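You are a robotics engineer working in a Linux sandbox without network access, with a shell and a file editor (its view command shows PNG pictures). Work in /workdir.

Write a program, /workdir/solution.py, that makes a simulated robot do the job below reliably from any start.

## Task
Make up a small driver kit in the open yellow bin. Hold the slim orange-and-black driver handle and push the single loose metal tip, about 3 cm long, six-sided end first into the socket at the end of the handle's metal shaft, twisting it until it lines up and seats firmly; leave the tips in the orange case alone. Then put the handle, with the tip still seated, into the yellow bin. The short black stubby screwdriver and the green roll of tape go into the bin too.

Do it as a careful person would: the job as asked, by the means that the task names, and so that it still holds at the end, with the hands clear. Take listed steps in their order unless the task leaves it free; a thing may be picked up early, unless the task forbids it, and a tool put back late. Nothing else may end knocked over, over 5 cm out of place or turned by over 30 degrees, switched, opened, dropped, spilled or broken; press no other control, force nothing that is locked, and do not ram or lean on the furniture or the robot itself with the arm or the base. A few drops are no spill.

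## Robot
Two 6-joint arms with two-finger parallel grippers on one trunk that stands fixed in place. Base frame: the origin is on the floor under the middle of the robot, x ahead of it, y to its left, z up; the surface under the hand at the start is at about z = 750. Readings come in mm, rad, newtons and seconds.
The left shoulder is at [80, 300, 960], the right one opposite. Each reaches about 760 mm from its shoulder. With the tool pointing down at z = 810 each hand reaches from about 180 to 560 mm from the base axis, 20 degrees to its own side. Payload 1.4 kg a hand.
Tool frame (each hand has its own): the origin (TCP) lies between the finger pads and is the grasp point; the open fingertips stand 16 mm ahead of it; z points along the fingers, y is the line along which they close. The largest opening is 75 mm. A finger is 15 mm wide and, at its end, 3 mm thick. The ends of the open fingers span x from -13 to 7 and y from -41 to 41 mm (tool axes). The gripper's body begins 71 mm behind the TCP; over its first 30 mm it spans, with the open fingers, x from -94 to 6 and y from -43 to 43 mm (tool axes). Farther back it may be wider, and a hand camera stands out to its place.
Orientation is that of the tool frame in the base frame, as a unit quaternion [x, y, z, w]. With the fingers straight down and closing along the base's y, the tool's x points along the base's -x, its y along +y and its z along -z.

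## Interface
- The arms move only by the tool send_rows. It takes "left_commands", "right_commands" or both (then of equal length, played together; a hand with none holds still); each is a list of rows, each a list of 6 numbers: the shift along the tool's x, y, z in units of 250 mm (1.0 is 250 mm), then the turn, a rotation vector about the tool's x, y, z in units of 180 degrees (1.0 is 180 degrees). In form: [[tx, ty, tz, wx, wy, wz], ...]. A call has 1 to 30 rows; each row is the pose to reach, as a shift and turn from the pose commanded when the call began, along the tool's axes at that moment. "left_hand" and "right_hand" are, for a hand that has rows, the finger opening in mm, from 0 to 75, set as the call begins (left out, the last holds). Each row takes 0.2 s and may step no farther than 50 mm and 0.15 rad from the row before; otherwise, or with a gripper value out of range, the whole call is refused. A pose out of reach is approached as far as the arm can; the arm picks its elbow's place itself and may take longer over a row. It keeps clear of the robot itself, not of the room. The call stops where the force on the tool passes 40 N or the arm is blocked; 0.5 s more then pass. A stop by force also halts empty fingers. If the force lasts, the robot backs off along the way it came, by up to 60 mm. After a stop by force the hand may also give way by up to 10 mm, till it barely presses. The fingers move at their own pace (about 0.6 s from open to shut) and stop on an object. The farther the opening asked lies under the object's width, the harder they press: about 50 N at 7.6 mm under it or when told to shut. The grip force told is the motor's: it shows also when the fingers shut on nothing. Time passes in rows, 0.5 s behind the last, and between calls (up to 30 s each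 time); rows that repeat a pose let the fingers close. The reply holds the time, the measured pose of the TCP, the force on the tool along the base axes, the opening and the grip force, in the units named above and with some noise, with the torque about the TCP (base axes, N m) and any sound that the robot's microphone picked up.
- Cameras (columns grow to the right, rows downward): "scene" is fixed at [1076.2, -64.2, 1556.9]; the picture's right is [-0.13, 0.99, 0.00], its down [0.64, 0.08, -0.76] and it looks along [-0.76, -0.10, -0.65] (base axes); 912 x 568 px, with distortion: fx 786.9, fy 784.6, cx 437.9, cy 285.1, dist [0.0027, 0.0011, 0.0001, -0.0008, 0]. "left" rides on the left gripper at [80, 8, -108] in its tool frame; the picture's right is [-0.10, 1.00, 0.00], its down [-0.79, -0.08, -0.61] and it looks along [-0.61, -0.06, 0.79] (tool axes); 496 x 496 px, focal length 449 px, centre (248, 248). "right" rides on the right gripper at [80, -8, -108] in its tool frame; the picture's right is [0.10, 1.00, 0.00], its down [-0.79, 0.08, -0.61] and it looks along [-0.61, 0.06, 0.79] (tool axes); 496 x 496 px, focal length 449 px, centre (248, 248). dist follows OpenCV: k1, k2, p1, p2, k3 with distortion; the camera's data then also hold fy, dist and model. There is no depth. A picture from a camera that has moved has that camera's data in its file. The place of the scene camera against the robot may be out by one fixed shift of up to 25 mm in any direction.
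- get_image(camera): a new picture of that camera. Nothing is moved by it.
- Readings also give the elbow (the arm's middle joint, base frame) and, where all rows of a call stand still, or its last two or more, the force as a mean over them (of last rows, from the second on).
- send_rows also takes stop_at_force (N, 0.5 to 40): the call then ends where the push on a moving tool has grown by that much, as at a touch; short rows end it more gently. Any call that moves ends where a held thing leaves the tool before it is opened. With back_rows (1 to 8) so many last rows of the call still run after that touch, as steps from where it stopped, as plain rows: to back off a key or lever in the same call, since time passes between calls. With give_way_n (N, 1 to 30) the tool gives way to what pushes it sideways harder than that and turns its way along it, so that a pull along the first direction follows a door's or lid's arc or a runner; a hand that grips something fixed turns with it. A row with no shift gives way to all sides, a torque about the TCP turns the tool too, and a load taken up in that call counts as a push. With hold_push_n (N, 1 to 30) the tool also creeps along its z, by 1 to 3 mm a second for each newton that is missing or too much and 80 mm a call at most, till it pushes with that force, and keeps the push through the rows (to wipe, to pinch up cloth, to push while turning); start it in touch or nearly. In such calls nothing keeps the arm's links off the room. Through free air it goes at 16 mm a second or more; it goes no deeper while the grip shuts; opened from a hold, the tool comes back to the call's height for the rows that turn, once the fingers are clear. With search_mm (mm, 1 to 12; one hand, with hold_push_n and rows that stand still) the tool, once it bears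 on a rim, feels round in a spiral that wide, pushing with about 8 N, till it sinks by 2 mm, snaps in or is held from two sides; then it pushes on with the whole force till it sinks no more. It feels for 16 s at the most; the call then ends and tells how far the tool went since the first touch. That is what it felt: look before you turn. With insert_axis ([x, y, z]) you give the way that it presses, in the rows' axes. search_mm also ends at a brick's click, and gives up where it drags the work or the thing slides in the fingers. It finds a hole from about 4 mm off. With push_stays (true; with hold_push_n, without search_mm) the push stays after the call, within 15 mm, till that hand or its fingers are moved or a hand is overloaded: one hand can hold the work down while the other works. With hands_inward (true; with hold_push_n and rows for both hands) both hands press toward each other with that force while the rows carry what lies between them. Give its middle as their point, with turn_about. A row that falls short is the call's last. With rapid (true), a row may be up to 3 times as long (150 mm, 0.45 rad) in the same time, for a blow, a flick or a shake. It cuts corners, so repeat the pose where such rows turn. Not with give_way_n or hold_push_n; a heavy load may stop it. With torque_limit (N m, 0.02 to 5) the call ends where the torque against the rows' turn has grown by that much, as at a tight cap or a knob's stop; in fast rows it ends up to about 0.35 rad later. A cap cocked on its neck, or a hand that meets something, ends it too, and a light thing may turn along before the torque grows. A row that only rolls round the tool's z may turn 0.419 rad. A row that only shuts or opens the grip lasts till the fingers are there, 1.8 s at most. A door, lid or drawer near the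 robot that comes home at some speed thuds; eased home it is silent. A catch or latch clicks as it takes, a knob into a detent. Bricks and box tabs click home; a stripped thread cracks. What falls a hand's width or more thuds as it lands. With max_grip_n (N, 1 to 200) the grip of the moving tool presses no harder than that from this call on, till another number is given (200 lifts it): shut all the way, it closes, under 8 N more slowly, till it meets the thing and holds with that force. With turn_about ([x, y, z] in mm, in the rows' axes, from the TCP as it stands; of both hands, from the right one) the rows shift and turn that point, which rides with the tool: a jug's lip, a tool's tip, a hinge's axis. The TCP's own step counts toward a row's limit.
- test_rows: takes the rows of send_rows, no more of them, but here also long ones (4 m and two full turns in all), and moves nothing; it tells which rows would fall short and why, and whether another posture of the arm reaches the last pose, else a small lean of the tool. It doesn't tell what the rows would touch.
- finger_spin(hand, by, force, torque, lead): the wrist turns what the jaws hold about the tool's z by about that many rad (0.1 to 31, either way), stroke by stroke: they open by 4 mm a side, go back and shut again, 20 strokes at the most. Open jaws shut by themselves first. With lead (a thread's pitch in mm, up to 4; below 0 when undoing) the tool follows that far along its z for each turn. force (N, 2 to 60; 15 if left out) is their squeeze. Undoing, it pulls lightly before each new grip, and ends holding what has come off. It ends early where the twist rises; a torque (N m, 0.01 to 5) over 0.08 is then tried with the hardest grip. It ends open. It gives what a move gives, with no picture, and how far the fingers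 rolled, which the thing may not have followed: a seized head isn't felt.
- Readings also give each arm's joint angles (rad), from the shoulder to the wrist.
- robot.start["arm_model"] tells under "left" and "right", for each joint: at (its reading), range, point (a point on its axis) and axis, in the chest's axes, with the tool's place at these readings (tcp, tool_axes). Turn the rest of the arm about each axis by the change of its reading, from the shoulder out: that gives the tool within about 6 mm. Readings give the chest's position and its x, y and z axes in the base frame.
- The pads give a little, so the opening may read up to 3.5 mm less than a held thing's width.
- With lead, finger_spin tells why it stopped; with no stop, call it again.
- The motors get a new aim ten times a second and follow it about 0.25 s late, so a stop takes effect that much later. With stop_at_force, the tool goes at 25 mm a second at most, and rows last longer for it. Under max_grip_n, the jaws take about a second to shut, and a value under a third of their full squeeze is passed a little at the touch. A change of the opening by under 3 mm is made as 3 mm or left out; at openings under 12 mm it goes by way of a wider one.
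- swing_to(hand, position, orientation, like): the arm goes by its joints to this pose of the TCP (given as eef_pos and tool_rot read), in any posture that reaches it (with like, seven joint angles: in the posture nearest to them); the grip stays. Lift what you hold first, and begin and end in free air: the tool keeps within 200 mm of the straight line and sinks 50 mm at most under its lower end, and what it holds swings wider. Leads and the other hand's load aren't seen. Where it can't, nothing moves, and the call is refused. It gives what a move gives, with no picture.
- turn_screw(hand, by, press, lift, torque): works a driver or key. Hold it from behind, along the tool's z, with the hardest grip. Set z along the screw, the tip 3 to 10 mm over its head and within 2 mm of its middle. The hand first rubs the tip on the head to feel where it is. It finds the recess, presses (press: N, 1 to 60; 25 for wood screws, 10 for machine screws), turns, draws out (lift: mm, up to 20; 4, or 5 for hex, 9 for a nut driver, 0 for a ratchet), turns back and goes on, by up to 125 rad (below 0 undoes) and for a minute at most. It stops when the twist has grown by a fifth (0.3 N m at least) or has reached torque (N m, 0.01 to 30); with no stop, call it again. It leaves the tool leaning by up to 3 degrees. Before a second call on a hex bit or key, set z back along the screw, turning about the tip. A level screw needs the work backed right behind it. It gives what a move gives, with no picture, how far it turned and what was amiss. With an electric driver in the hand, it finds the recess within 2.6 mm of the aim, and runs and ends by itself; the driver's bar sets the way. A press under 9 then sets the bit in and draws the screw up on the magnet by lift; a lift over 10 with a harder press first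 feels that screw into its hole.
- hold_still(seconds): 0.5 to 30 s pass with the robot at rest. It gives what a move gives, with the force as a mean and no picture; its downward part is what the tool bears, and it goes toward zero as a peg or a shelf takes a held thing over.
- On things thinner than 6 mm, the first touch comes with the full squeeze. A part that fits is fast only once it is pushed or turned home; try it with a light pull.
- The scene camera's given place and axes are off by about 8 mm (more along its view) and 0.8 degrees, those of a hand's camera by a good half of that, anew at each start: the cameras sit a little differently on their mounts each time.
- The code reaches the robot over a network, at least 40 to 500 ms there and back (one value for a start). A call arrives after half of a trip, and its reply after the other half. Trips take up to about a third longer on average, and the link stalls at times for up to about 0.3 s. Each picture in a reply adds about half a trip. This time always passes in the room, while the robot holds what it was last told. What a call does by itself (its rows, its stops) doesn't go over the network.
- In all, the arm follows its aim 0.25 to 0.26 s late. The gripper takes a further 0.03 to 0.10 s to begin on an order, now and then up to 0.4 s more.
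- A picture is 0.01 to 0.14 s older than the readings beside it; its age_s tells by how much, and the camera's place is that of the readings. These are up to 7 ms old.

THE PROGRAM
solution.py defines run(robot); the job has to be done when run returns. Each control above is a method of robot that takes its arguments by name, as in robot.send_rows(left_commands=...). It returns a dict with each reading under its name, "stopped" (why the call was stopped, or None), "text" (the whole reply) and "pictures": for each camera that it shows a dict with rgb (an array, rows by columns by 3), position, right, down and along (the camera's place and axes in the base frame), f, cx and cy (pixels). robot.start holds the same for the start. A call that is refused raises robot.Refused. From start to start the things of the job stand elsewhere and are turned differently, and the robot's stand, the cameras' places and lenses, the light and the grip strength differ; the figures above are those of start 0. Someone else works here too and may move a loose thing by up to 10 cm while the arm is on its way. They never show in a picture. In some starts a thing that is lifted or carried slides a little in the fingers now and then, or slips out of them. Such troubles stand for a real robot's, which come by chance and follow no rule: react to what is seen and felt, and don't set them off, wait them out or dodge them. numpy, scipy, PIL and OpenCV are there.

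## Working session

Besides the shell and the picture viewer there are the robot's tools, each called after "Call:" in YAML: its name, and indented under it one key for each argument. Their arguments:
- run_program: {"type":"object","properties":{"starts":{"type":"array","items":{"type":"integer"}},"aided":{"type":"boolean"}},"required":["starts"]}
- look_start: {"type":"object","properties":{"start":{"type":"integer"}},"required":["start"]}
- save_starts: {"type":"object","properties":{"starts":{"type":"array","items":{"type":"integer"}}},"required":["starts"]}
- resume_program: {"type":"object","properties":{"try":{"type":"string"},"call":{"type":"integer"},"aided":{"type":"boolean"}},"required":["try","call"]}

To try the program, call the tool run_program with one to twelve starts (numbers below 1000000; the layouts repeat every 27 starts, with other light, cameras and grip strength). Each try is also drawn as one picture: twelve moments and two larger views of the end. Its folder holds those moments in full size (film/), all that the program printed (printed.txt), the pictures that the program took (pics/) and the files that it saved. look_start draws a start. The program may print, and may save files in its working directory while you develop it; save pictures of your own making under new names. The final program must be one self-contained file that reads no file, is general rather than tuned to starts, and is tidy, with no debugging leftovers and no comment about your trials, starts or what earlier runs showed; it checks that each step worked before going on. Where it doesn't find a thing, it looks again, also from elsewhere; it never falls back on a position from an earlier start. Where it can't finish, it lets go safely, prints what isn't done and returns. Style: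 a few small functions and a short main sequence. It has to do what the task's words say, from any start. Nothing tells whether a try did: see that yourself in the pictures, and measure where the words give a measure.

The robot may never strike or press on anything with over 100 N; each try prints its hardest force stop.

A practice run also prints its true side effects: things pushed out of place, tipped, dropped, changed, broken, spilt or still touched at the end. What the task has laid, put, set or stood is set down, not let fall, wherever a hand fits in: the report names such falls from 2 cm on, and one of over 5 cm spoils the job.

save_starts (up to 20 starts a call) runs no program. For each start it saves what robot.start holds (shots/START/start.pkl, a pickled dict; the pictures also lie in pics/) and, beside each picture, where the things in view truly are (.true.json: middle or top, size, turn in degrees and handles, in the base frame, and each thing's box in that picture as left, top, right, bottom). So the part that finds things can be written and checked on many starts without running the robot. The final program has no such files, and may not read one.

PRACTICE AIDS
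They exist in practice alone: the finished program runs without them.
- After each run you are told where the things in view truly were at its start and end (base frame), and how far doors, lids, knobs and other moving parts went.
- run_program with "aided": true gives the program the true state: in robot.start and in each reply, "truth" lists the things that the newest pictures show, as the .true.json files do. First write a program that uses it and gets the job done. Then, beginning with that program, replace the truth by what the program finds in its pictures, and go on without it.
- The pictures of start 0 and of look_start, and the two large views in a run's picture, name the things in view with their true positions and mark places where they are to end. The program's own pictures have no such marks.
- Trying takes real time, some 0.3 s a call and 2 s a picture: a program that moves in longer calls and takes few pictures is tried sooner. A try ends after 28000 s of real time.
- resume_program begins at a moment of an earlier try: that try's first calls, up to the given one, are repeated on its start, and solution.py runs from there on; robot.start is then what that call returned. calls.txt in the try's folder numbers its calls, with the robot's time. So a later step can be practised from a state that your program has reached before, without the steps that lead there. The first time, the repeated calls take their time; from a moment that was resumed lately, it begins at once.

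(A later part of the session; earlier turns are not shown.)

```bash
cd /workdir; cat > tools.py <<'E'
import pickle, json, numpy as np, cv2
def load(s): return pickle.load(open(f'/workdir/shots/{s}/start.pkl','rb'))
def truth(s):
    T={}
    for c in ['left','right','scene']:
        for t in json.load(open(f'/workdir/shots/{s}/pics/000_{c}.true.json'))['things']: T[t['name']]=t
    return T
E
python3 -c "
from tools import *
for s in range(40):
    T=truth(s); d=load(s)
    print(s, np.round(d['pictures']['scene']['position']), d['left_eef_pos'], d['right_eef_pos'], d['chest position'])
    for n,t in T.items():
        if any(k in n for k in ['bit','bin','tape','stubby','case']): print('    ',n,t.get('centre'),t.get('size'),t.get('yaw'),t.get('tilt'),t.get('foot_top_z'))
    if s<27: print('    others',[n for n in T if not any(k in n for k in ['bit','bin','tape','stubby','case'])])
"
python3 -c "
from tools import *
for g in range(5):
    ims=[cv2.resize(load(s)['pictures']['scene']['rgb'][:,:,::-1],None,fx=.75,fy=.75,interpolation=cv2.INTER_AREA) for s in range(g*6,g*6+6)]
    h=max(i.shape[0] for i in ims); w=max(i.shape[1] for i in ims)
    ims=[cv2.copyMakeBorder(i,0,h-i.shape[0],0,w-i.shape[1],0) for i in ims]
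    for i,im in enumerate(ims): cv2.putText(im,str(g*6+i),(5,25),0,1,(0,0,255),2)
    cv2.imwrite(f'/tmp/m{g}.png',np.vstack([np.hstack(ims[i:i+2]) for i in (0,2,4)]))
"
```

```text
0 [1076.  -64. 1557.] [396.1, 297.9, 886.0] [397.3, -302.6, 885.8] [0.1, 0.0, 959.9]
     bit handle [470.0, 0.0, 759.0] [18.0, 18.0, 104.0] -90.0 90 [750.0, 768.0]
     parts bin [507.0, -428.0, 816.0] [150.0, 235.0, 125.0] 91.0 2 [750.0, 882.0]
     insulating tape [485.0, -86.0, 759.0] [62.0, 62.0, 19.0] -180.0 0 [750.0, 769.0]
     stubby screwdriver [458.0, 200.0, 766.0] [95.0, 36.0, 33.0] -57.0 0 [750.0, 783.0]
     T10 star bit [430.0, -215.0, 752.0] [4.0, 5.0, 28.0] -90.0 90 [750.0, 754.0]
    others ['tweezers leg', 'small plastic cup', 'tweezers', 'steel parts dish', 'soldering iron plug', 'soldering iron cord', 'disc drive tray', 'laptop bottom shell', 'disc drive', 'palm rest', 'laptop display']
1 [1010.  268. 1445.] [398.8, 299.5, 886.1] [307.1, -302.5, 884.6] [0.2, 0.0, 959.9]
     bit handle [470.0, 150.0, 759.0] [18.0, 18.0, 104.0] -90.0 90 [750.0, 768.0]
     parts bin [507.0, -278.0, 816.0] [150.0, 235.0, 125.0] 91.0 2 [750.0, 882.0]
     insulating tape [366.0, -22.0, 759.0] [62.0, 62.0, 19.0] -26.0 0 [750.0, 769.0]
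     stubby screwdriver [428.0, 233.0, 766.0] [95.0, 36.0, 33.0] -57.0 0 [750.0, 783.0]
     T10 star bit [430.0, -65.0, 752.0] [4.0, 5.0, 28.0] -90.0 90 [750.0, 754.0]
    others ['tweezers leg', 'tweezers', 'steel parts dish', 'soldering iron plug', 'bench socket switch']
2 [ 940. -256. 1534.] [394.5, 297.6, 888.8] [307.0, -300.0, 884.8] [0.1, 0.1, 960.0]
     bit handle [470.0, 200.0, 759.0] [18.0, 18.0, 104.0] -90.0 90 [750.0, 768.0]
     parts bin [507.0, -228.0, 816.0] [150.0, 235.0, 125.0] 91.0 2 [750.0, 882.0]
     insulating tape [472.0, 119.0, 759.0] [62.0, 62.0, 19.0] -102.0 0 [750.0, 769.0]
     stubby screwdriver [446.0, 276.0, 766.0] [95.0, 36.0, 33.0] -81.0 0 [750.0, 783.0]
     T10 star bit [430.0, -15.0, 752.0] [4.0, 5.0, 28.0] -90.0 90 [750.0, 754.0]
    others ['tweezers leg', 'tweezers', 'steel parts dish', 'small plastic cup', 'foam swab']
3 [ 622. -619. 1548.] [398.7, 297.0, 884.9] [305.0, -299.8, 884.3] [0.0, -0.2, 960.0]
     bit handle [420.0, 100.0, 759.0] [18.0, 18.0, 104.0] -90.0 90 [750.0, 768.0]
     parts bin [457.0, -328.0, 816.0] [150.0, 235.0, 125.0] 91.0 2 [750.0, 882.0]
     insulating tape [483.0, -12.0, 759.0] [62.0, 62.0, 19.0] 19.0 0 [750.0, 769.0]
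     stubby screwdriver [454.0, 191.0, 766.0] [95.0, 36.0, 33.0] -33.0 0 [750.0, 783.0]
     T10 star bit [380.0, -115.0, 752.0] [4.0, 5.0, 28.0] -90.0 90 [750.0, 754.0]
    others ['tweezers leg', 'tweezers', 'steel parts dish', 'small plastic cup', 'foam swab', 'disc drive eject button', 'modem card', 'laptop speaker', 'multimeter', 'multimeter dial', 'soldering iron cord']
4 [ 961. -284. 1549.] [397.9, 299.4, 887.3] [398.8, -303.1, 886.0] [0.0, 0.0, 960.0]
     bit handle [370.0, 0.0, 759.0] [18.0, 18.0, 104.0] -90.0 90 [750.0, 768.0]
     parts bin [407.0, -428.0, 816.0] [150.0, 235.0, 125.0] 91.0 2 [750.0, 882.0]
     insulating tape [475.0, -46.0, 759.0] [62.0, 62.0, 19.0] 20.0 0 [750.0, 769.0]
     stubby screwdriver [384.0, 131.0, 766.0] [95.0, 36.0, 33.0] -123.0 0 [750.0, 783.0]
     T10 star bit [330.0, -215.0, 752.0] [4.0, 5.0, 28.0] -90.0 90 [750.0, 754.0]
    others ['small plastic cup', 'tweezers leg', 'tweezers', 'foam swab', 'steel parts dish', 'soldering iron cord', 'soldering iron plug', 'disc drive tray', 'laptop bottom shell', 'disc drive', 'palm rest']
5 [1144.  -14. 1411.] [393.9, 300.9, 889.2] [306.9, -302.7, 884.3] [0.1, -0.1, 960.1]
     bit handle [470.0, 150.0, 759.0] [18.0, 18.0, 104.0] -90.0 90 [750.0, 768.0]
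     parts bin [507.0, -278.0, 816.0] [150.0, 235.0, 125.0] 91.0 2 [750.0, 882.0]
     insulating tape [397.0, 214.0, 759.0] [62.0, 62.0, 19.0] 165.0 0 [750.0, 769.0]
     stubby screwdriver [507.0, 369.0, 766.0] [95.0, 36.0, 33.0] 6.0 0 [750.0, 783.0]
     T10 star bit [430.0, -65.0, 752.0] [4.0, 5.0, 28.0] -90.0 90 [750.0, 754.0]
    others ['tweezers leg', 'tweezers', 'steel parts dish', 'soldering iron plug']
6 [ 990. -381. 1415.] [397.6, 298.6, 886.0] [306.5, -300.0, 884.3] [-0.0, -0.1, 960.1]
     bit handle [420.0, 100.0, 759.0] [18.0, 18.0, 104.0] -90.0 90 [750.0, 768.0]
     parts bin [457.0, -328.0, 816.0] [150.0, 235.0, 125.0] 91.0 2 [750.0, 882.0]
     insulating tape [376.0, -34.0, 759.0] [62.0, 62.0, 19.0] -82.0 0 [750.0, 769.0]
     stubby screwdriver [320.0, 210.0, 766.0] [95.0, 36.0, 33.0] 53.0 0 [750.0, 783.0]
     T10 star bit [380.0, -115.0, 752.0] [4.0, 5.0, 28.0] -90.0 90 [750.0, 754.0]
     bit case lid [815.0, 247.0, 753.0] None None None None
    others ['tweezers leg', 'tweezers', 'steel parts dish', 'modem card', 'laptop speaker', 'soldering iron cord']
7 [1203. -233. 1435.] [399.6, 299.6, 885.6] [397.0, -298.8, 884.6] [-0.1, -0.1, 960.0]
     bit handle [520.0, 0.0, 759.0] [18.0, 18.0, 104.0] -90.0 90 [750.0, 768.0]
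     parts bin [557.0, -428.0, 816.0] [150.0, 235.0, 125.0] 91.0 2 [750.0, 882.0]
     insulating tape [470.0, -136.0, 759.0] [62.0, 62.0, 19.0] -7.0 0 [750.0, 769.0]
     stubby screwdriver [548.0, 77.0, 766.0] [95.0, 36.0, 33.0] 129.0 0 [750.0, 783.0]
     T10 star bit [480.0, -215.0, 752.0] [4.0, 5.0, 28.0] -90.0 90 [750.0, 754.0]
    others ['tweezers leg', 'tweezers', 'steel parts dish', 'soldering iron plug']
8 [ 930. -281. 1643.] [396.8, 297.1, 884.7] [397.6, -302.6, 884.3] [0.3, -0.0, 960.1]
     bit handle [520.0, 100.0, 759.0] [18.0, 18.0, 104.0] -90.0 90 [750.0, 768.0]
     parts bin [557.0, -328.0, 816.0] [150.0, 235.0, 125.0] 91.0 2 [750.0, 882.0]
     insulating tape [548.0, 9.0, 759.0] [62.0, 62.0, 19.0] -2.0 0 [750.0, 769.0]
     stubby screwdriver [457.0, 259.0, 766.0] [95.0, 36.0, 33.0] 118.0 0 [750.0, 783.0]
     T10 star bit [480.0, -115.0, 752.0] [4.0, 5.0, 28.0] -90.0 90 [750.0, 754.0]
    others ['tweezers leg', 'tweezers', 'steel parts dish', 'soldering iron plug', 'small plastic cup', 'foam swab', 'soldering iron cord']
9 [ 953.  305. 1636.] [399.7, 300.6, 886.0] [308.2, -302.6, 884.6] [-0.0, -0.1, 960.1]
     bit handle [470.0, 200.0, 759.0] [18.0, 18.0, 104.0] -90.0 90 [750.0, 768.0]
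     parts bin [507.0, -228.0, 816.0] [150.0, 235.0, 125.0] 91.0 2 [750.0, 882.0]
     insulating tape [472.0, 128.0, 759.0] [62.0, 62.0, 19.0] 85.0 0 [750.0, 769.0]
     stubby screwdriver [416.0, 439.0, 766.0] [95.0, 36.0, 33.0] -131.0 0 [750.0, 783.0]
     T10 star bit [430.0, -15.0, 752.0] [4.0, 5.0, 28.0] -90.0 90 [750.0, 754.0]
    others ['tweezers leg', 'tweezers', 'steel parts dish', 'soldering iron plug', 'bench socket switch']
10 [ 958.  507. 1539.] [397.8, 297.6, 885.3] [306.7, -302.5, 884.5] [-0.3, 0.1, 959.9]
     bit handle [470.0, 200.0, 759.0] [18.0, 18.0, 104.0] -90.0 90 [750.0, 768.0]
     parts bin [507.0, -228.0, 816.0] [150.0, 235.0, 125.0] 91.0 2 [750.0, 882.0]
     insulating tape [542.0, 61.0, 759.0] [62.0, 62.0, 19.0] -81.0 0 [750.0, 769.0]
     stubby screwdriver [569.0, 478.0, 766.0] [95.0, 36.0, 33.0] -3.0 0 [750.0, 783.0]
     T10 star bit [430.0, -15.0, 752.0] [4.0, 5.0, 28.0] -90.0 90 [750.0, 754.0]
    others ['tweezers leg', 'tweezers', 'steel parts dish', 'soldering iron plug', 'small plastic cup', 'bench socket switch']
11 [ 892. -341. 1641.] [397.1, 300.1, 886.5] [398.8, -299.1, 885.7] [0.2, 0.0, 960.1]
     bit handle [420.0, 0.0, 759.0] [18.0, 18.0, 104.0] -90.0 90 [750.0, 768.0]
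     parts bin [457.0, -428.0, 816.0] [150.0, 235.0, 125.0] 91.0 2 [750.0, 882.0]
     insulating tape [333.0, -70.0, 759.0] [62.0, 62.0, 19.0] 172.0 0 [750.0, 769.0]
     stubby screwdriver [502.0, 74.0, 766.0] [95.0, 36.0, 33.0] -118.0 0 [750.0, 783.0]
     T10 star bit [380.0, -215.0, 752.0] [4.0, 5.0, 28.0] -90.0 90 [750.0, 754.0]
    others ['small plastic cup', 'tweezers leg', 'tweezers', 'foam swab', 'steel parts dish', 'multimeter', 'soldering iron plug', 'soldering iron cord', 'disc drive tray', 'laptop bottom shell', 'disc drive']
12 [1125.   58. 1415.] [398.3, 300.4, 885.3] [306.5, -300.2, 884.3] [-0.1, 0.1, 960.0]
     bit handle [420.0, 100.0, 759.0] [18.0, 18.0, 104.0] -90.0 90 [750.0, 768.0]
     parts bin [457.0, -328.0, 816.0] [150.0, 235.0, 125.0] 91.0 2 [750.0, 882.0]
     insulating tape [374.0, -55.0, 759.0] [62.0, 62.0, 19.0] -93.0 0 [750.0, 769.0]
     stubby screwdriver [472.0, 374.0, 766.0] [95.0, 36.0, 33.0] -163.0 0 [750.0, 783.0]
     T10 star bit [380.0, -115.0, 752.0] [4.0, 5.0, 28.0] -90.0 90 [750.0, 754.0]
     bit case lid [815.0, 247.0, 753.0] None None None None
    others ['tweezers leg', 'tweezers', 'steel parts dish', 'small plastic cup', 'foam swab', 'soldering iron plug', 'modem card', 'laptop speaker', 'soldering iron cord', 'disc drive tray']
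13 [   64. -1059.  1684.] [397.1, 302.4, 886.8] [397.6, -300.3, 885.1] [0.0, -0.0, 960.1]
     bit handle [420.0, 50.0, 759.0] [18.0, 18.0, 104.0] -90.0 90 [750.0, 768.0]
     parts bin [457.0, -373.0, 819.0] [150.0, 235.0, 125.0] 90.0 3 [750.0, 888.0]
     insulating tape [307.0, 83.0, 759.0] [62.0, 62.0, 19.0] -69.0 0 [750.0, 769.0]
     stubby screwdriver [407.0, 186.0, 766.0] [95.0, 36.0, 33.0] 56.0 0 [750.0, 783.0]
     T10 star bit [380.0, -165.0, 752.0] [4.0, 5.0, 28.0] -90.0 90 [750.0, 754.0]
    others ['tweezers leg', 'tweezers', 'small plastic cup', 'steel parts dish', 'foam swab', 'disc drive eject button', 'soldering iron plug', 'soldering iron cord', 'disc drive tray', 'disc drive', 'multimeter']
14 [1039. -163. 1486.] [397.8, 301.9, 886.1] [306.1, -300.4, 884.7] [-0.0, -0.1, 959.9]
     bit handle [420.0, 100.0, 759.0] [18.0, 18.0, 104.0] -90.0 90 [750.0, 768.0]
     parts bin [457.0, -328.0, 816.0] [150.0, 235.0, 125.0] 91.0 2 [750.0, 882.0]
     insulating tape [315.0, 127.0, 759.0] [62.0, 62.0, 19.0] 105.0 0 [750.0, 769.0]
     stubby screwdriver [445.0, 323.0, 766.0] [95.0, 36.0, 33.0] -142.0 0 [750.0, 783.0]
     T10 star bit [380.0, -115.0, 752.0] [4.0, 5.0, 28.0] -90.0 90 [750.0, 754.0]
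     bit case lid [815.0, 247.0, 753.0] None None None None
    others ['tweezers leg', 'tweezers', 'steel parts dish', 'small plastic cup', 'soldering iron plug', 'modem card', 'laptop speaker', 'soldering iron cord']
15 [1052.   77. 1414.] [397.2, 299.5, 884.6] [302.5, -299.9, 884.3] [-0.0, -0.1, 960.0]
     bit handle [420.0, 100.0, 759.0] [18.0, 18.0, 104.0] -90.0 90 [750.0, 768.0]
     parts bin [457.0, -328.0, 816.0] [150.0, 235.0, 125.0] 91.0 2 [750.0, 882.0]
     insulating tape [300.0, -19.0, 759.0] [62.0, 62.0, 19.0] -126.0 0 [750.0, 769.0]
     stubby screwdriver [388.0, 178.0, 766.0] [95.0, 36.0, 33.0] -121.0 0 [750.0, 783.0]
     T10 star bit [380.0, -115.0, 752.0] [4.0, 5.0, 28.0] -90.0 90 [750.0, 754.0]
     bit case lid [815.0, 247.0, 753.0] None None None None
    others ['tweezers leg', 'tweezers', 'steel parts dish', 'soldering iron plug', 'modem card', 'bench socket switch', 'laptop speaker', 'soldering iron cord', 'disc drive tray']
16 [ 891.   -4. 1673.] [398.2, 300.6, 885.6] [306.8, -300.4, 884.8] [-0.0, -0.0, 960.0]
     bit handle [470.0, 200.0, 759.0] [18.0, 18.0, 104.0] -90.0 90 [750.0, 768.0]
     parts bin [507.0, -228.0, 816.0] [150.0, 235.0, 125.0] 91.0 2 [750.0, 882.0]
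     insulating tape [425.0, 101.0, 759.0] [62.0, 62.0, 19.0] -153.0 0 [750.0, 769.0]
     stubby screwdriver [508.0, 360.0, 766.0] [95.0, 36.0, 33.0] 90.0 0 [750.0, 783.0]
     T10 star bit [430.0, -15.0, 752.0] [4.0, 5.0, 28.0] -90.0 90 [750.0, 754.0]
    others ['tweezers leg', 'tweezers', 'steel parts dish', 'soldering iron plug', 'bench socket switch']
17 [ 993.   44. 1623.] [397.7, 298.9, 885.8] [398.0, -299.7, 884.5] [-0.0, 0.1, 960.0]
     bit handle [520.0, 100.0, 759.0] [18.0, 18.0, 104.0] -90.0 90 [750.0, 768.0]
     parts bin [557.0, -328.0, 816.0] [150.0, 235.0, 125.0] 91.0 2 [750.0, 882.0]
     insulating tape [583.0, -10.0, 759.0] [62.0, 62.0, 19.0] -38.0 0 [750.0, 769.0]
     stubby screwdriver [470.0, 211.0, 766.0] [95.0, 36.0, 33.0] -92.0 0 [750.0, 783.0]
     T10 star bit [480.0, -115.0, 752.0] [4.0, 5.0, 28.0] -90.0 90 [750.0, 754.0]
    others ['tweezers leg', 'tweezers', 'steel parts dish', 'soldering iron plug', 'bench socket switch', 'soldering iron cord']
18 [1056.   15. 1433.] [396.8, 299.5, 884.8] [304.2, -300.2, 884.0] [-0.1, 0.0, 960.0]
     bit handle [420.0, 100.0, 759.0] [18.0, 18.0, 104.0] -90.0 90 [750.0, 768.0]
     parts bin [457.0, -328.0, 816.0] [150.0, 235.0, 125.0] 91.0 2 [750.0, 882.0]
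     insulating tape [444.0, -79.0, 759.0] [62.0, 62.0, 19.0] -41.0 0 [750.0, 769.0]
     stubby screwdriver [347.0, 231.0, 766.0] [95.0, 36.0, 33.0] -25.0 0 [750.0, 783.0]
     T10 star bit [380.0, -115.0, 752.0] [4.0, 5.0, 28.0] -90.0 90 [750.0, 754.0]
     bit case lid [815.0, 247.0, 753.0] None None None None
    others ['tweezers leg', 'tweezers', 'steel parts dish', 'soldering iron plug', 'modem card', 'laptop speaker', 'soldering iron cord', 'latch block']
19 [1035. -449. 1918.] [398.9, 299.6, 885.6] [307.0, -297.8, 884.8] [-0.0, -0.1, 959.9]
     bit handle [470.0, 150.0, 759.0] [18.0, 18.0, 104.0] -90.0 90 [750.0, 768.0]
     parts bin [507.0, -278.0, 816.0] [150.0, 235.0, 125.0] 91.0 2 [750.0, 882.0]
     insulating tape [483.0, 5.0, 759.0] [62.0, 62.0, 19.0] 94.0 0 [750.0, 769.0]
     stubby screwdriver [452.0, 414.0, 766.0] [95.0, 36.0, 33.0] -173.0 0 [750.0, 783.0]
     T10 star bit [430.0, -65.0, 752.0] [4.0, 5.0, 28.0] -90.0 90 [750.0, 754.0]
    others ['tweezers leg', 'tweezers', 'steel parts dish', 'small plastic cup', 'foam swab', 'modem card']
20 [1273. -199. 1767.] [398.9, 297.1, 886.1] [307.6, -300.1, 884.6] [0.1, 0.0, 960.0]
     bit handle [470.0, 200.0, 759.0] [18.0, 18.0, 104.0] -90.0 90 [750.0, 768.0]
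     parts bin [507.0, -228.0, 816.0] [150.0, 235.0, 125.0] 91.0 2 [750.0, 882.0]
     insulating tape [464.0, 109.0, 759.0] [62.0, 62.0, 19.0] 46.0 0 [750.0, 769.0]
     stubby screwdriver [382.0, 382.0, 766.0] [95.0, 36.0, 33.0] 150.0 0 [750.0, 783.0]
     T10 star bit [430.0, -15.0, 752.0] [4.0, 5.0, 28.0] -90.0 90 [750.0, 754.0]
    others ['tweezers leg', 'tweezers', 'steel parts dish', 'soldering iron plug', 'small plastic cup', 'bench socket switch', 'foam swab']
21 [1056.  279. 1429.] [396.8, 300.8, 885.2] [306.5, -299.5, 884.3] [0.0, -0.1, 960.0]
     bit handle [470.0, 200.0, 759.0] [18.0, 18.0, 104.0] -90.0 90 [750.0, 768.0]
     parts bin [507.0, -228.0, 816.0] [150.0, 235.0, 125.0] 91.0 2 [750.0, 882.0]
     insulating tape [439.0, 119.0, 759.0] [62.0, 62.0, 19.0] -22.0 0 [750.0, 769.0]
     stubby screwdriver [427.0, 321.0, 766.0] [95.0, 36.0, 33.0] 39.0 0 [750.0, 783.0]
     T10 star bit [430.0, -15.0, 752.0] [4.0, 5.0, 28.0] -90.0 90 [750.0, 754.0]
    others ['tweezers leg', 'tweezers', 'steel parts dish', 'soldering iron plug', 'bench socket switch']
22 [ -43. 1022. 1826.] [398.7, 300.6, 886.2] [398.8, -300.9, 884.9] [-0.1, 0.0, 959.9]
     bit handle [226.0, 297.0, 759.0] [18.0, 18.0, 104.0] -45.0 90 [750.0, 768.0]
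     parts bin [555.0, 21.0, 816.0] [150.0, 235.0, 125.0] 136.0 2 [750.0, 882.0]
     insulating tape [366.0, 272.0, 759.0] [62.0, 62.0, 19.0] 56.0 0 [750.0, 769.0]
     stubby screwdriver [73.0, 477.0, 766.0] [95.0, 36.0, 33.0] -57.0 0 [750.0, 783.0]
     T10 star bit [350.0, 117.0, 752.0] [4.0, 5.0, 28.0] -45.0 90 [750.0, 754.0]
    others ['laptop bottom shell', 'laptop display', 'tweezers', 'tweezers leg', 'soldering iron cord', 'white aerial wire', 'display hinge rail', 'steel parts dish', 'disc drive tray', 'laptop speaker', 'grey aerial wire']
23 [ 713.  645. 1430.] [396.7, 296.6, 885.4] [306.6, -300.1, 884.4] [0.0, 0.0, 959.9]
     bit handle [420.0, 100.0, 759.0] [18.0, 18.0, 104.0] -90.0 90 [750.0, 768.0]
     parts bin [457.0, -328.0, 816.0] [150.0, 235.0, 125.0] 91.0 2 [750.0, 882.0]
     insulating tape [429.0, -37.0, 759.0] [62.0, 62.0, 19.0] -92.0 0 [750.0, 769.0]
     stubby screwdriver [370.0, 324.0, 766.0] [95.0, 36.0, 33.0] -53.0 0 [750.0, 783.0]
     T10 star bit [380.0, -115.0, 752.0] [4.0, 5.0, 28.0] -90.0 90 [750.0, 754.0]
     bit case lid [815.0, 247.0, 753.0] None None None None
    others ['tweezers leg', 'tweezers', 'steel parts dish', 'soldering iron plug', 'modem card', 'bench socket switch', 'laptop speaker', 'soldering iron cord', 'disc drive tray']
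24 [1089.  103. 1488.] [398.7, 300.5, 885.6] [306.0, -300.1, 884.6] [-0.0, 0.0, 960.1]
     bit handle [470.0, 150.0, 759.0] [18.0, 18.0, 104.0] -90.0 90 [750.0, 768.0]
     parts bin [507.0, -278.0, 816.0] [150.0, 235.0, 125.0] 91.0 2 [750.0, 882.0]
     insulating tape [377.0, 229.0, 759.0] [62.0, 62.0, 19.0] -98.0 0 [750.0, 769.0]
     stubby screwdriver [392.0, 343.0, 766.0] [95.0, 36.0, 33.0] 68.0 0 [750.0, 783.0]
     T10 star bit [430.0, -65.0, 752.0] [4.0, 5.0, 28.0] -90.0 90 [750.0, 754.0]
    others ['tweezers leg', 'tweezers', 'steel parts dish', 'soldering iron plug']
25 [ 619. -464. 1691.] [397.9, 299.6, 885.9] [306.3, -300.1, 884.5] [0.0, -0.0, 960.0]
     bit handle [420.0, 100.0, 759.0] [18.0, 18.0, 104.0] -90.0 90 [750.0, 768.0]
     parts bin [457.0, -328.0, 816.0] [150.0, 235.0, 125.0] 91.0 2 [750.0, 882.0]
     insulating tape [306.0, 70.0, 759.0] [62.0, 62.0, 19.0] -23.0 0 [750.0, 769.0]
     stubby screwdriver [342.0, 305.0, 766.0] [95.0, 36.0, 33.0] -119.0 0 [750.0, 783.0]
     T10 star bit [380.0, -115.0, 752.0] [4.0, 5.0, 28.0] -90.0 90 [750.0, 754.0]
     bit case lid [815.0, 247.0, 753.0] None None None None
    others ['tweezers leg', 'tweezers', 'steel parts dish', 'small plastic cup', 'foam swab', 'modem card', 'laptop speaker', 'multimeter', 'multimeter dial', 'soldering iron cord']
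26 [ 748. -630. 1434.] [396.4, 302.7, 885.7] [306.8, -297.9, 884.5] [0.2, 0.0, 960.1]
     bit handle [470.0, 150.0, 759.0] [18.0, 18.0, 104.0] -90.0 90 [750.0, 768.0]
     parts bin [507.0, -278.0, 816.0] [150.0, 235.0, 125.0] 91.0 2 [750.0, 882.0]
     insulating tape [374.0, -31.0, 759.0] [62.0, 62.0, 19.0] -2.0 0 [750.0, 769.0]
     stubby screwdriver [420.0, 278.0, 766.0] [95.0, 36.0, 33.0] -27.0 0 [750.0, 783.0]
     T10 star bit [430.0, -65.0, 752.0] [4.0, 5.0, 28.0] -90.0 90 [750.0, 754.0]
    others ['tweezers leg', 'tweezers', 'steel parts dish', 'small plastic cup', 'foam swab', 'disc drive eject button']
27 [1040. -397. 1525.] [396.4, 301.4, 886.6] [397.3, -302.7, 885.8] [-0.1, -0.2, 960.0]
     bit handle [470.0, 0.0, 759.0] [18.0, 18.0, 104.0] -90.0 90 [750.0, 768.0]
     parts bin [507.0, -428.0, 816.0] [150.0, 235.0, 125.0] 91.0 2 [750.0, 882.0]
     insulating tape [485.0, -86.0, 759.0] [62.0, 62.0, 19.0] -180.0 0 [750.0, 769.0]
     stubby screwdriver [458.0, 200.0, 766.0] [95.0, 36.0, 33.0] -57.0 0 [750.0, 783.0]
     T10 star bit [430.0, -215.0, 752.0] [4.0, 5.0, 28.0] -90.0 90 [750.0, 754.0]
28 [ 884. -287. 1598.] [399.4, 300.5, 885.1] [306.9, -302.3, 884.7] [0.0, 0.1, 960.0]
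     bit handle [470.0, 150.0, 759.0] [18.0, 18.0, 104.0] -90.0 90 [750.0, 768.0]
     parts bin [507.0, -278.0, 816.0] [150.0, 235.0, 125.0] 91.0 2 [750.0, 882.0]
     insulating tape [366.0, -22.0, 759.0] [62.0, 62.0, 19.0] -26.0 0 [750.0, 769.0]
     stubby screwdriver [428.0, 233.0, 766.0] [95.0, 36.0, 33.0] -57.0 0 [750.0, 783.0]
     T10 star bit [430.0, -65.0, 752.0] [4.0, 5.0, 28.0] -90.0 90 [750.0, 754.0]
29 [1077. -229. 1373.] [393.2, 300.3, 887.8] [307.0, -300.0, 884.6] [-0.0, -0.0, 960.1]
     bit handle [470.0, 200.0, 759.0] [18.0, 18.0, 104.0] -90.0 90 [750.0, 768.0]
     parts bin [507.0, -228.0, 816.0] [150.0, 235.0, 125.0] 91.0 2 [750.0, 882.0]
     insulating tape [472.0, 119.0, 759.0] [62.0, 62.0, 19.0] -102.0 0 [750.0, 769.0]
     stubby screwdriver [446.0, 276.0, 766.0] [95.0, 36.0, 33.0] -81.0 0 [750.0, 783.0]
     T10 star bit [430.0, -15.0, 752.0] [4.0, 5.0, 28.0] -90.0 90 [750.0, 754.0]
30 [ 928. -324. 1538.] [398.5, 299.4, 885.0] [304.5, -299.8, 884.1] [-0.1, -0.1, 960.1]
     bit handle [420.0, 100.0, 759.0] [18.0, 18.0, 104.0] -90.0 90 [750.0, 768.0]
     parts bin [457.0, -328.0, 816.0] [150.0, 235.0, 125.0] 91.0 2 [750.0, 882.0]
     insulating tape [483.0, -12.0, 759.0] [62.0, 62.0, 19.0] 19.0 0 [750.0, 769.0]
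     stubby screwdriver [454.0, 191.0, 766.0] [95.0, 36.0, 33.0] -33.0 0 [750.0, 783.0]
     T10 star bit [380.0, -115.0, 752.0] [4.0, 5.0, 28.0] -90.0 90 [750.0, 754.0]
     bit case lid [815.0, 247.0, 753.0] None None None None
31 [ 992. -143. 1541.] [397.7, 300.6, 887.3] [398.7, -297.9, 885.7] [0.1, -0.1, 960.0]
     bit handle [370.0, 0.0, 759.0] [18.0, 18.0, 104.0] -90.0 90 [750.0, 768.0]
     parts bin [407.0, -428.0, 816.0] [150.0, 235.0, 125.0] 91.0 2 [750.0, 882.0]
     insulating tape [475.0, -46.0, 759.0] [62.0, 62.0, 19.0] 20.0 0 [750.0, 769.0]
     stubby screwdriver [384.0, 131.0, 766.0] [95.0, 36.0, 33.0] -123.0 0 [750.0, 783.0]
     T10 star bit [330.0, -215.0, 752.0] [4.0, 5.0, 28.0] -90.0 90 [750.0, 754.0]
32 [ 982. -448. 1414.] [394.1, 303.1, 892.5] [307.2, -297.6, 884.3] [0.0, -0.1, 960.1]
     bit handle [470.0, 150.0, 759.0] [18.0, 18.0, 104.0] -90.0 90 [750.0, 768.0]
     parts bin [507.0, -278.0, 816.0] [150.0, 235.0, 125.0] 91.0 2 [750.0, 882.0]
     insulating tape [397.0, 214.0, 759.0] [62.0, 62.0, 19.0] 165.0 0 [750.0, 769.0]
     stubby screwdriver [507.0, 369.0, 766.0] [95.0, 36.0, 33.0] 6.0 0 [750.0, 783.0]
     T10 star bit [430.0, -65.0, 752.0] [4.0, 5.0, 28.0] -90.0 90 [750.0, 754.0]
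33 [ 726. -583. 1528.] [397.3, 298.5, 885.0] [306.4, -299.8, 884.3] [0.3, 0.1, 960.0]
     bit handle [420.0, 100.0, 759.0] [18.0, 18.0, 104.0] -90.0 90 [750.0, 768.0]
     parts bin [457.0, -328.0, 816.0] [150.0, 235.0, 125.0] 91.0 2 [750.0, 882.0]
     insulating tape [376.0, -34.0, 759.0] [62.0, 62.0, 19.0] -82.0 0 [750.0, 769.0]
     stubby screwdriver [320.0, 210.0, 766.0] [95.0, 36.0, 33.0] 53.0 0 [750.0, 783.0]
     T10 star bit [380.0, -115.0, 752.0] [4.0, 5.0, 28.0] -90.0 90 [750.0, 754.0]
     bit case lid [815.0, 247.0, 753.0] None None None None
34 [1149. -763. 1762.] [399.3, 299.3, 884.8] [396.8, -302.9, 884.5] [-0.1, 0.1, 960.1]
     bit handle [520.0, 0.0, 759.0] [18.0, 18.0, 104.0] -90.0 90 [750.0, 768.0]
     parts bin [557.0, -428.0, 816.0] [150.0, 235.0, 125.0] 91.0 2 [750.0, 882.0]
     insulating tape [470.0, -136.0, 759.0] [62.0, 62.0, 19.0] -7.0 0 [750.0, 769.0]
     stubby screwdriver [548.0, 77.0, 766.0] [95.0, 36.0, 33.0] 129.0 0 [750.0, 783.0]
     T10 star bit [480.0, -215.0, 752.0] [4.0, 5.0, 28.0] -90.0 90 [750.0, 754.0]
35 [1119. -794. 1641.] [397.1, 303.7, 885.1] [397.5, -301.2, 884.3] [0.1, -0.0, 959.9]
     bit handle [520.0, 100.0, 759.0] [18.0, 18.0, 104.0] -90.0 90 [750.0, 768.0]
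     parts bin [557.0, -328.0, 816.0] [150.0, 235.0, 125.0] 91.0 2 [750.0, 882.0]
     insulating tape [548.0, 9.0, 759.0] [62.0, 62.0, 19.0] -2.0 0 [750.0, 769.0]
     stubby screwdriver [457.0, 259.0, 766.0] [95.0, 36.0, 33.0] 118.0 0 [750.0, 783.0]
     T10 star bit [480.0, -115.0, 752.0] [4.0, 5.0, 28.0] -90.0 90 [750.0, 754.0]
36 [ 894.  293. 1685.] [399.7, 300.6, 885.5] [308.0, -302.4, 884.8] [-0.1, -0.0, 960.0]
     bit handle [470.0, 200.0, 759.0] [18.0, 18.0, 104.0] -90.0 90 [750.0, 768.0]
     parts bin [507.0, -228.0, 816.0] [150.0, 235.0, 125.0] 91.0 2 [750.0, 882.0]
     insulating tape [472.0, 128.0, 759.0] [62.0, 62.0, 19.0] 85.0 0 [750.0, 769.0]
     stubby screwdriver [416.0, 439.0, 766.0] [95.0, 36.0, 33.0] -131.0 0 [750.0, 783.0]
     T10 star bit [430.0, -15.0, 752.0] [4.0, 5.0, 28.0] -90.0 90 [750.0, 754.0]
37 [1171.   50. 1424.] [397.4, 300.6, 885.5] [307.1, -300.2, 884.6] [0.0, 0.1, 960.1]
     bit handle [470.0, 200.0, 759.0] [18.0, 18.0, 104.0] -90.0 90 [750.0, 768.0]
     parts bin [507.0, -228.0, 816.0] [150.0, 235.0, 125.0] 91.0 2 [750.0, 882.0]
     insulating tape [542.0, 61.0, 759.0] [62.0, 62.0, 19.0] -81.0 0 [750.0, 769.0]
     stubby screwdriver [569.0, 478.0, 766.0] [95.0, 36.0, 33.0] -3.0 0 [750.0, 783.0]
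     T10 star bit [430.0, -15.0, 752.0] [4.0, 5.0, 28.0] -90.0 90 [750.0, 754.0]
38 [ -57. -758. 1449.] [397.1, 299.4, 886.7] [398.7, -299.0, 885.6] [0.0, 0.0, 960.1]
     bit handle [420.0, 0.0, 759.0] [18.0, 18.0, 104.0] -90.0 90 [750.0, 768.0]
     parts bin [457.0, -428.0, 816.0] [150.0, 235.0, 125.0] 91.0 2 [750.0, 882.0]
     insulating tape [333.0, -70.0, 759.0] [62.0, 62.0, 19.0] 172.0 0 [750.0, 769.0]
     stubby screwdriver [502.0, 74.0, 766.0] [95.0, 36.0, 33.0] -118.0 0 [750.0, 783.0]
     T10 star bit [380.0, -215.0, 752.0] [4.0, 5.0, 28.0] -90.0 90 [750.0, 754.0]
39 [ -26.  349. 1709.] [398.7, 299.6, 884.8] [306.7, -299.8, 884.8] [-0.1, -0.1, 960.0]
     bit handle [420.0, 100.0, 759.0] [18.0, 18.0, 104.0] -90.0 90 [750.0, 768.0]
     parts bin [457.0, -328.0, 816.0] [150.0, 235.0, 125.0] 91.0 2 [750.0, 882.0]
     insulating tape [374.0, -55.0, 759.0] [62.0, 62.0, 19.0] -93.0 0 [750.0, 769.0]
     stubby screwdriver [472.0, 374.0, 766.0] [95.0, 36.0, 33.0] -163.0 0 [750.0, 783.0]
     T10 star bit [380.0, -115.0, 752.0] [4.0, 5.0, 28.0] -90.0 90 [750.0, 754.0]
```

View /tmp/m0.png

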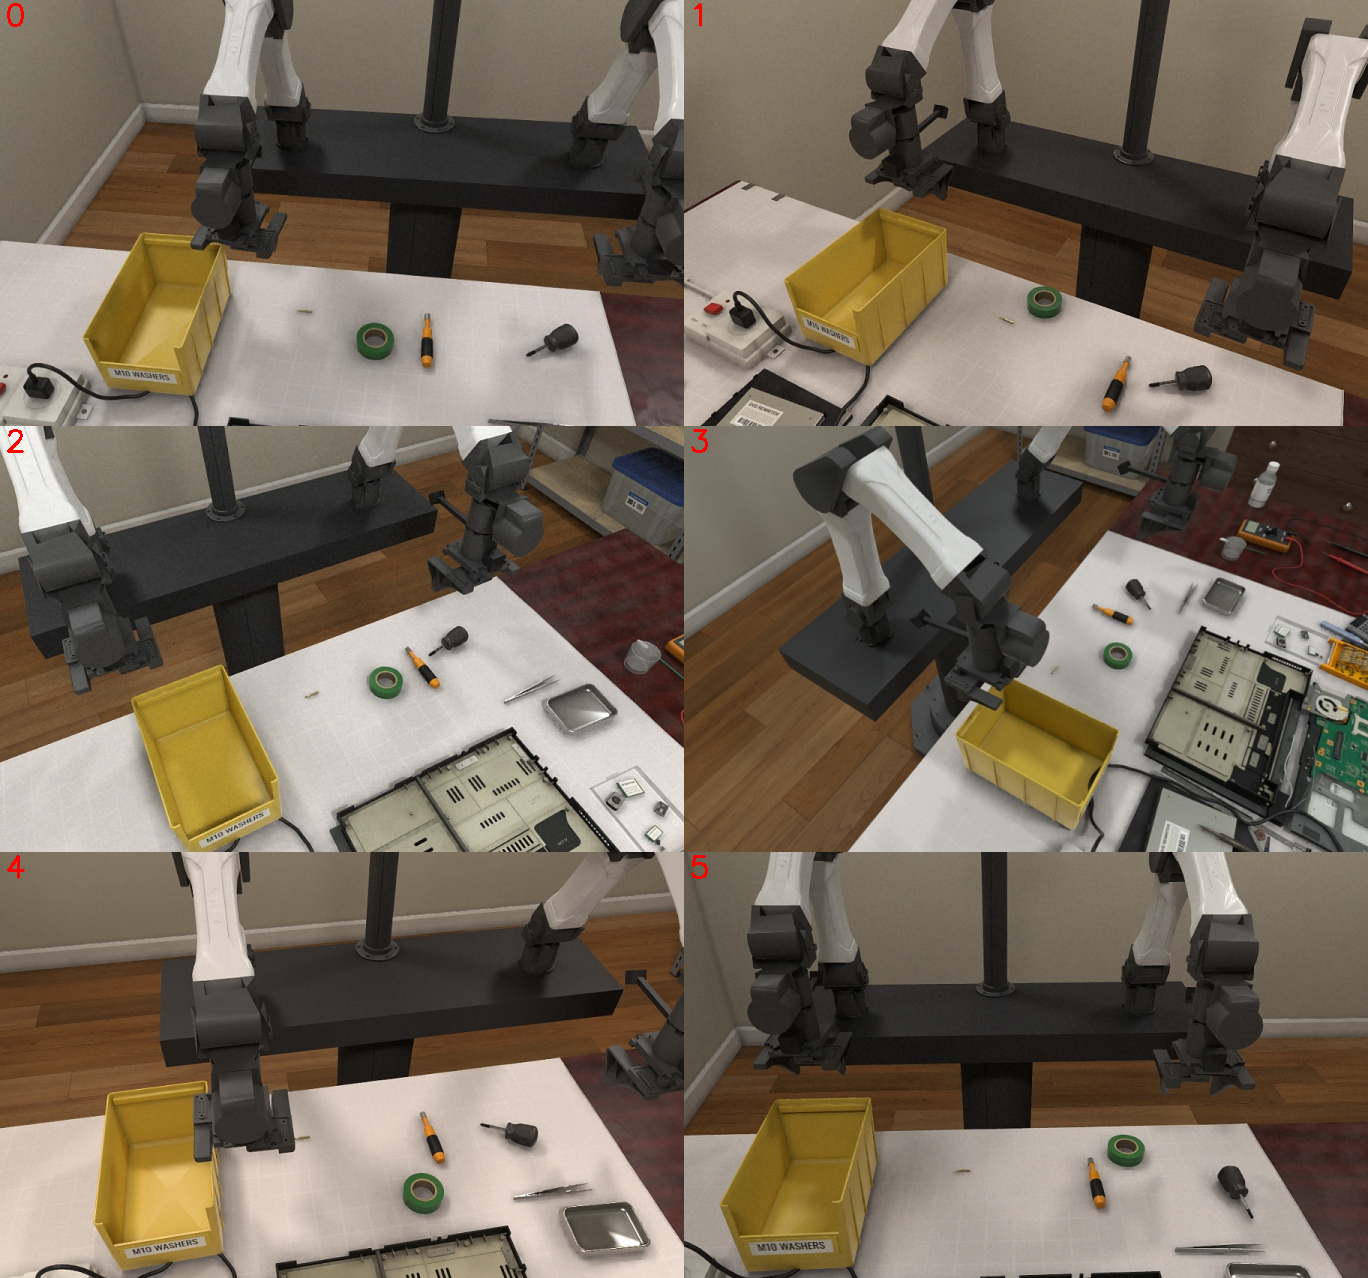

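View /tmp/m2.png

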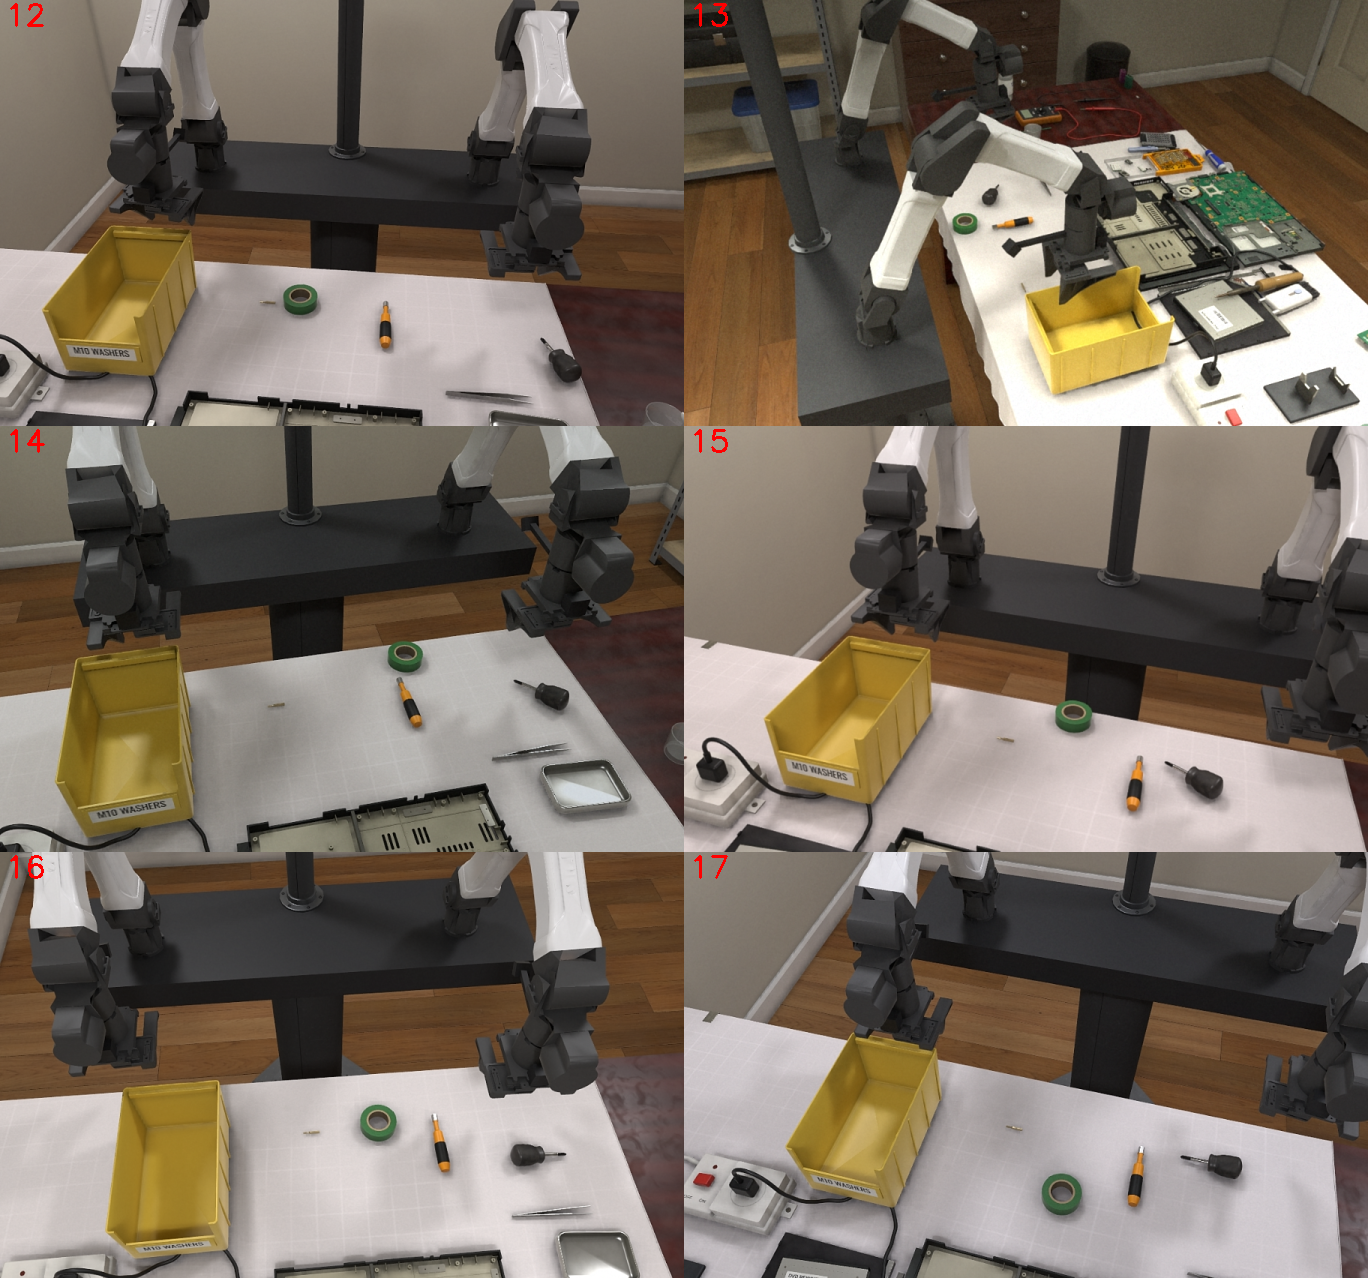

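View /tmp/m3.png

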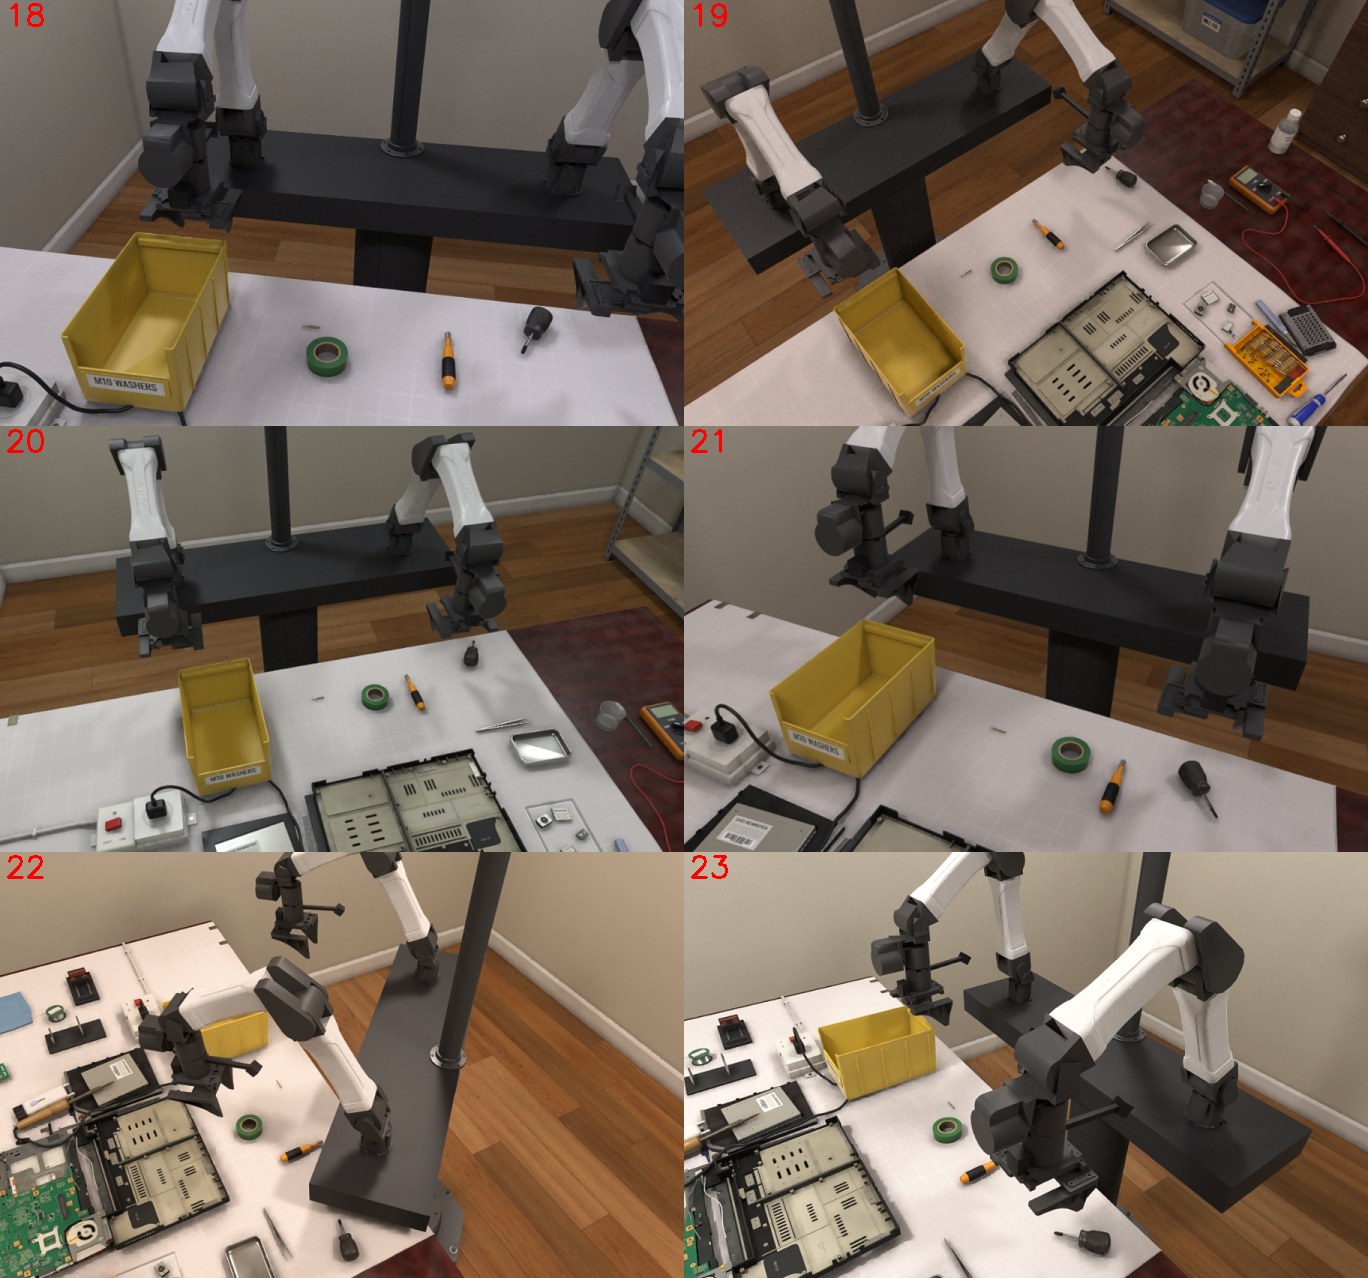

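```bash
cd /workdir; cat > solution.py <<'E'
import numpy as np, time, pickle, cv2
from scipy.spatial.transform import Rotation as Rot
np.set_printoptions(precision=2, suppress=True, linewidth=200)
def down(yaw):
    c,s=np.cos(np.radians(yaw)),np.sin(np.radians(yaw))
    x=np.array([c,s,0]); z=np.array([0,0,-1.]); return np.c_[x,np.cross(z,x),z]
class B:
    def __init__(s,r): s.r=r; s.s=r.start; s.log=[]
    def pose(s,h): return np.array(s.s[h+'_eef_pos']), Rot.from_quat(s.s[h+'_tool_rot']).as_matrix()
    def go(s,h,p,R,gap=None,**k):
        p0,R0=s.pose(h); d=R0.T@(np.array(p)-p0); w=Rot.from_matrix(R0.T@R).as_rotvec()
        n=int(max(1,np.ceil(np.linalg.norm(d)/40),np.ceil(np.linalg.norm(w)/.13)))
        a={h+'_commands':[list(np.r_[d/250,w/np.pi]*(i+1)/n) for i in range(n)]}
        if gap is not None: a[h+'_hand']=gap
        t=time.time(); s.s=s.r.send_rows(**a,**k); p1,R1=s.pose(h)
        print(h,'t',s.s['t'],'err',p1-p,np.degrees(Rot.from_matrix(R1@R.T).as_rotvec()),s.s['stopped'],s.s[h+'_contact_force'],list(s.s['pictures']),round(time.time()-t,1))
    def pic(s,c):
        r=s.r.get_image(camera=c); s.log.append((c,dict(r),dict(s.s))); return r
def run(robot):
    print([a for a in dir(robot) if not a.startswith('_')])
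    b=B(robot)
    b.go('right',[430,-215,900],down(180))
    print(b.s['text']); print(b.s.keys())
    for i in range(3): b.go('right',[430,-215,800],down(180))
    r=b.pic('right'); print(r.keys()); print(r['text'])
    for i in range(3): b.go('right',[430,-215,785],down(270))
    b.pic('right')
    b.go('right',[430,-215,785],down(270),gap=0)
    b.go('right',[430,-215,785],down(270),gap=0)
    b.pic('right')
    b.go('left',[470,0,880],down(180))
    for i in range(3): b.go('left',[450,0,800],down(180))
    b.pic('left')
    b.go('left',[420,0,880],down(180))
    R=down(180)@Rot.from_rotvec([0,np.radians(-30),0]).as_matrix()
    print(R)
    for i in range(2): b.go('left',[410,0,800],R)
    b.pic('left'); b.pic('scene')
    pickle.dump(b.log,open('log.pkl','wb'))
E
```

```text
(no output)
```

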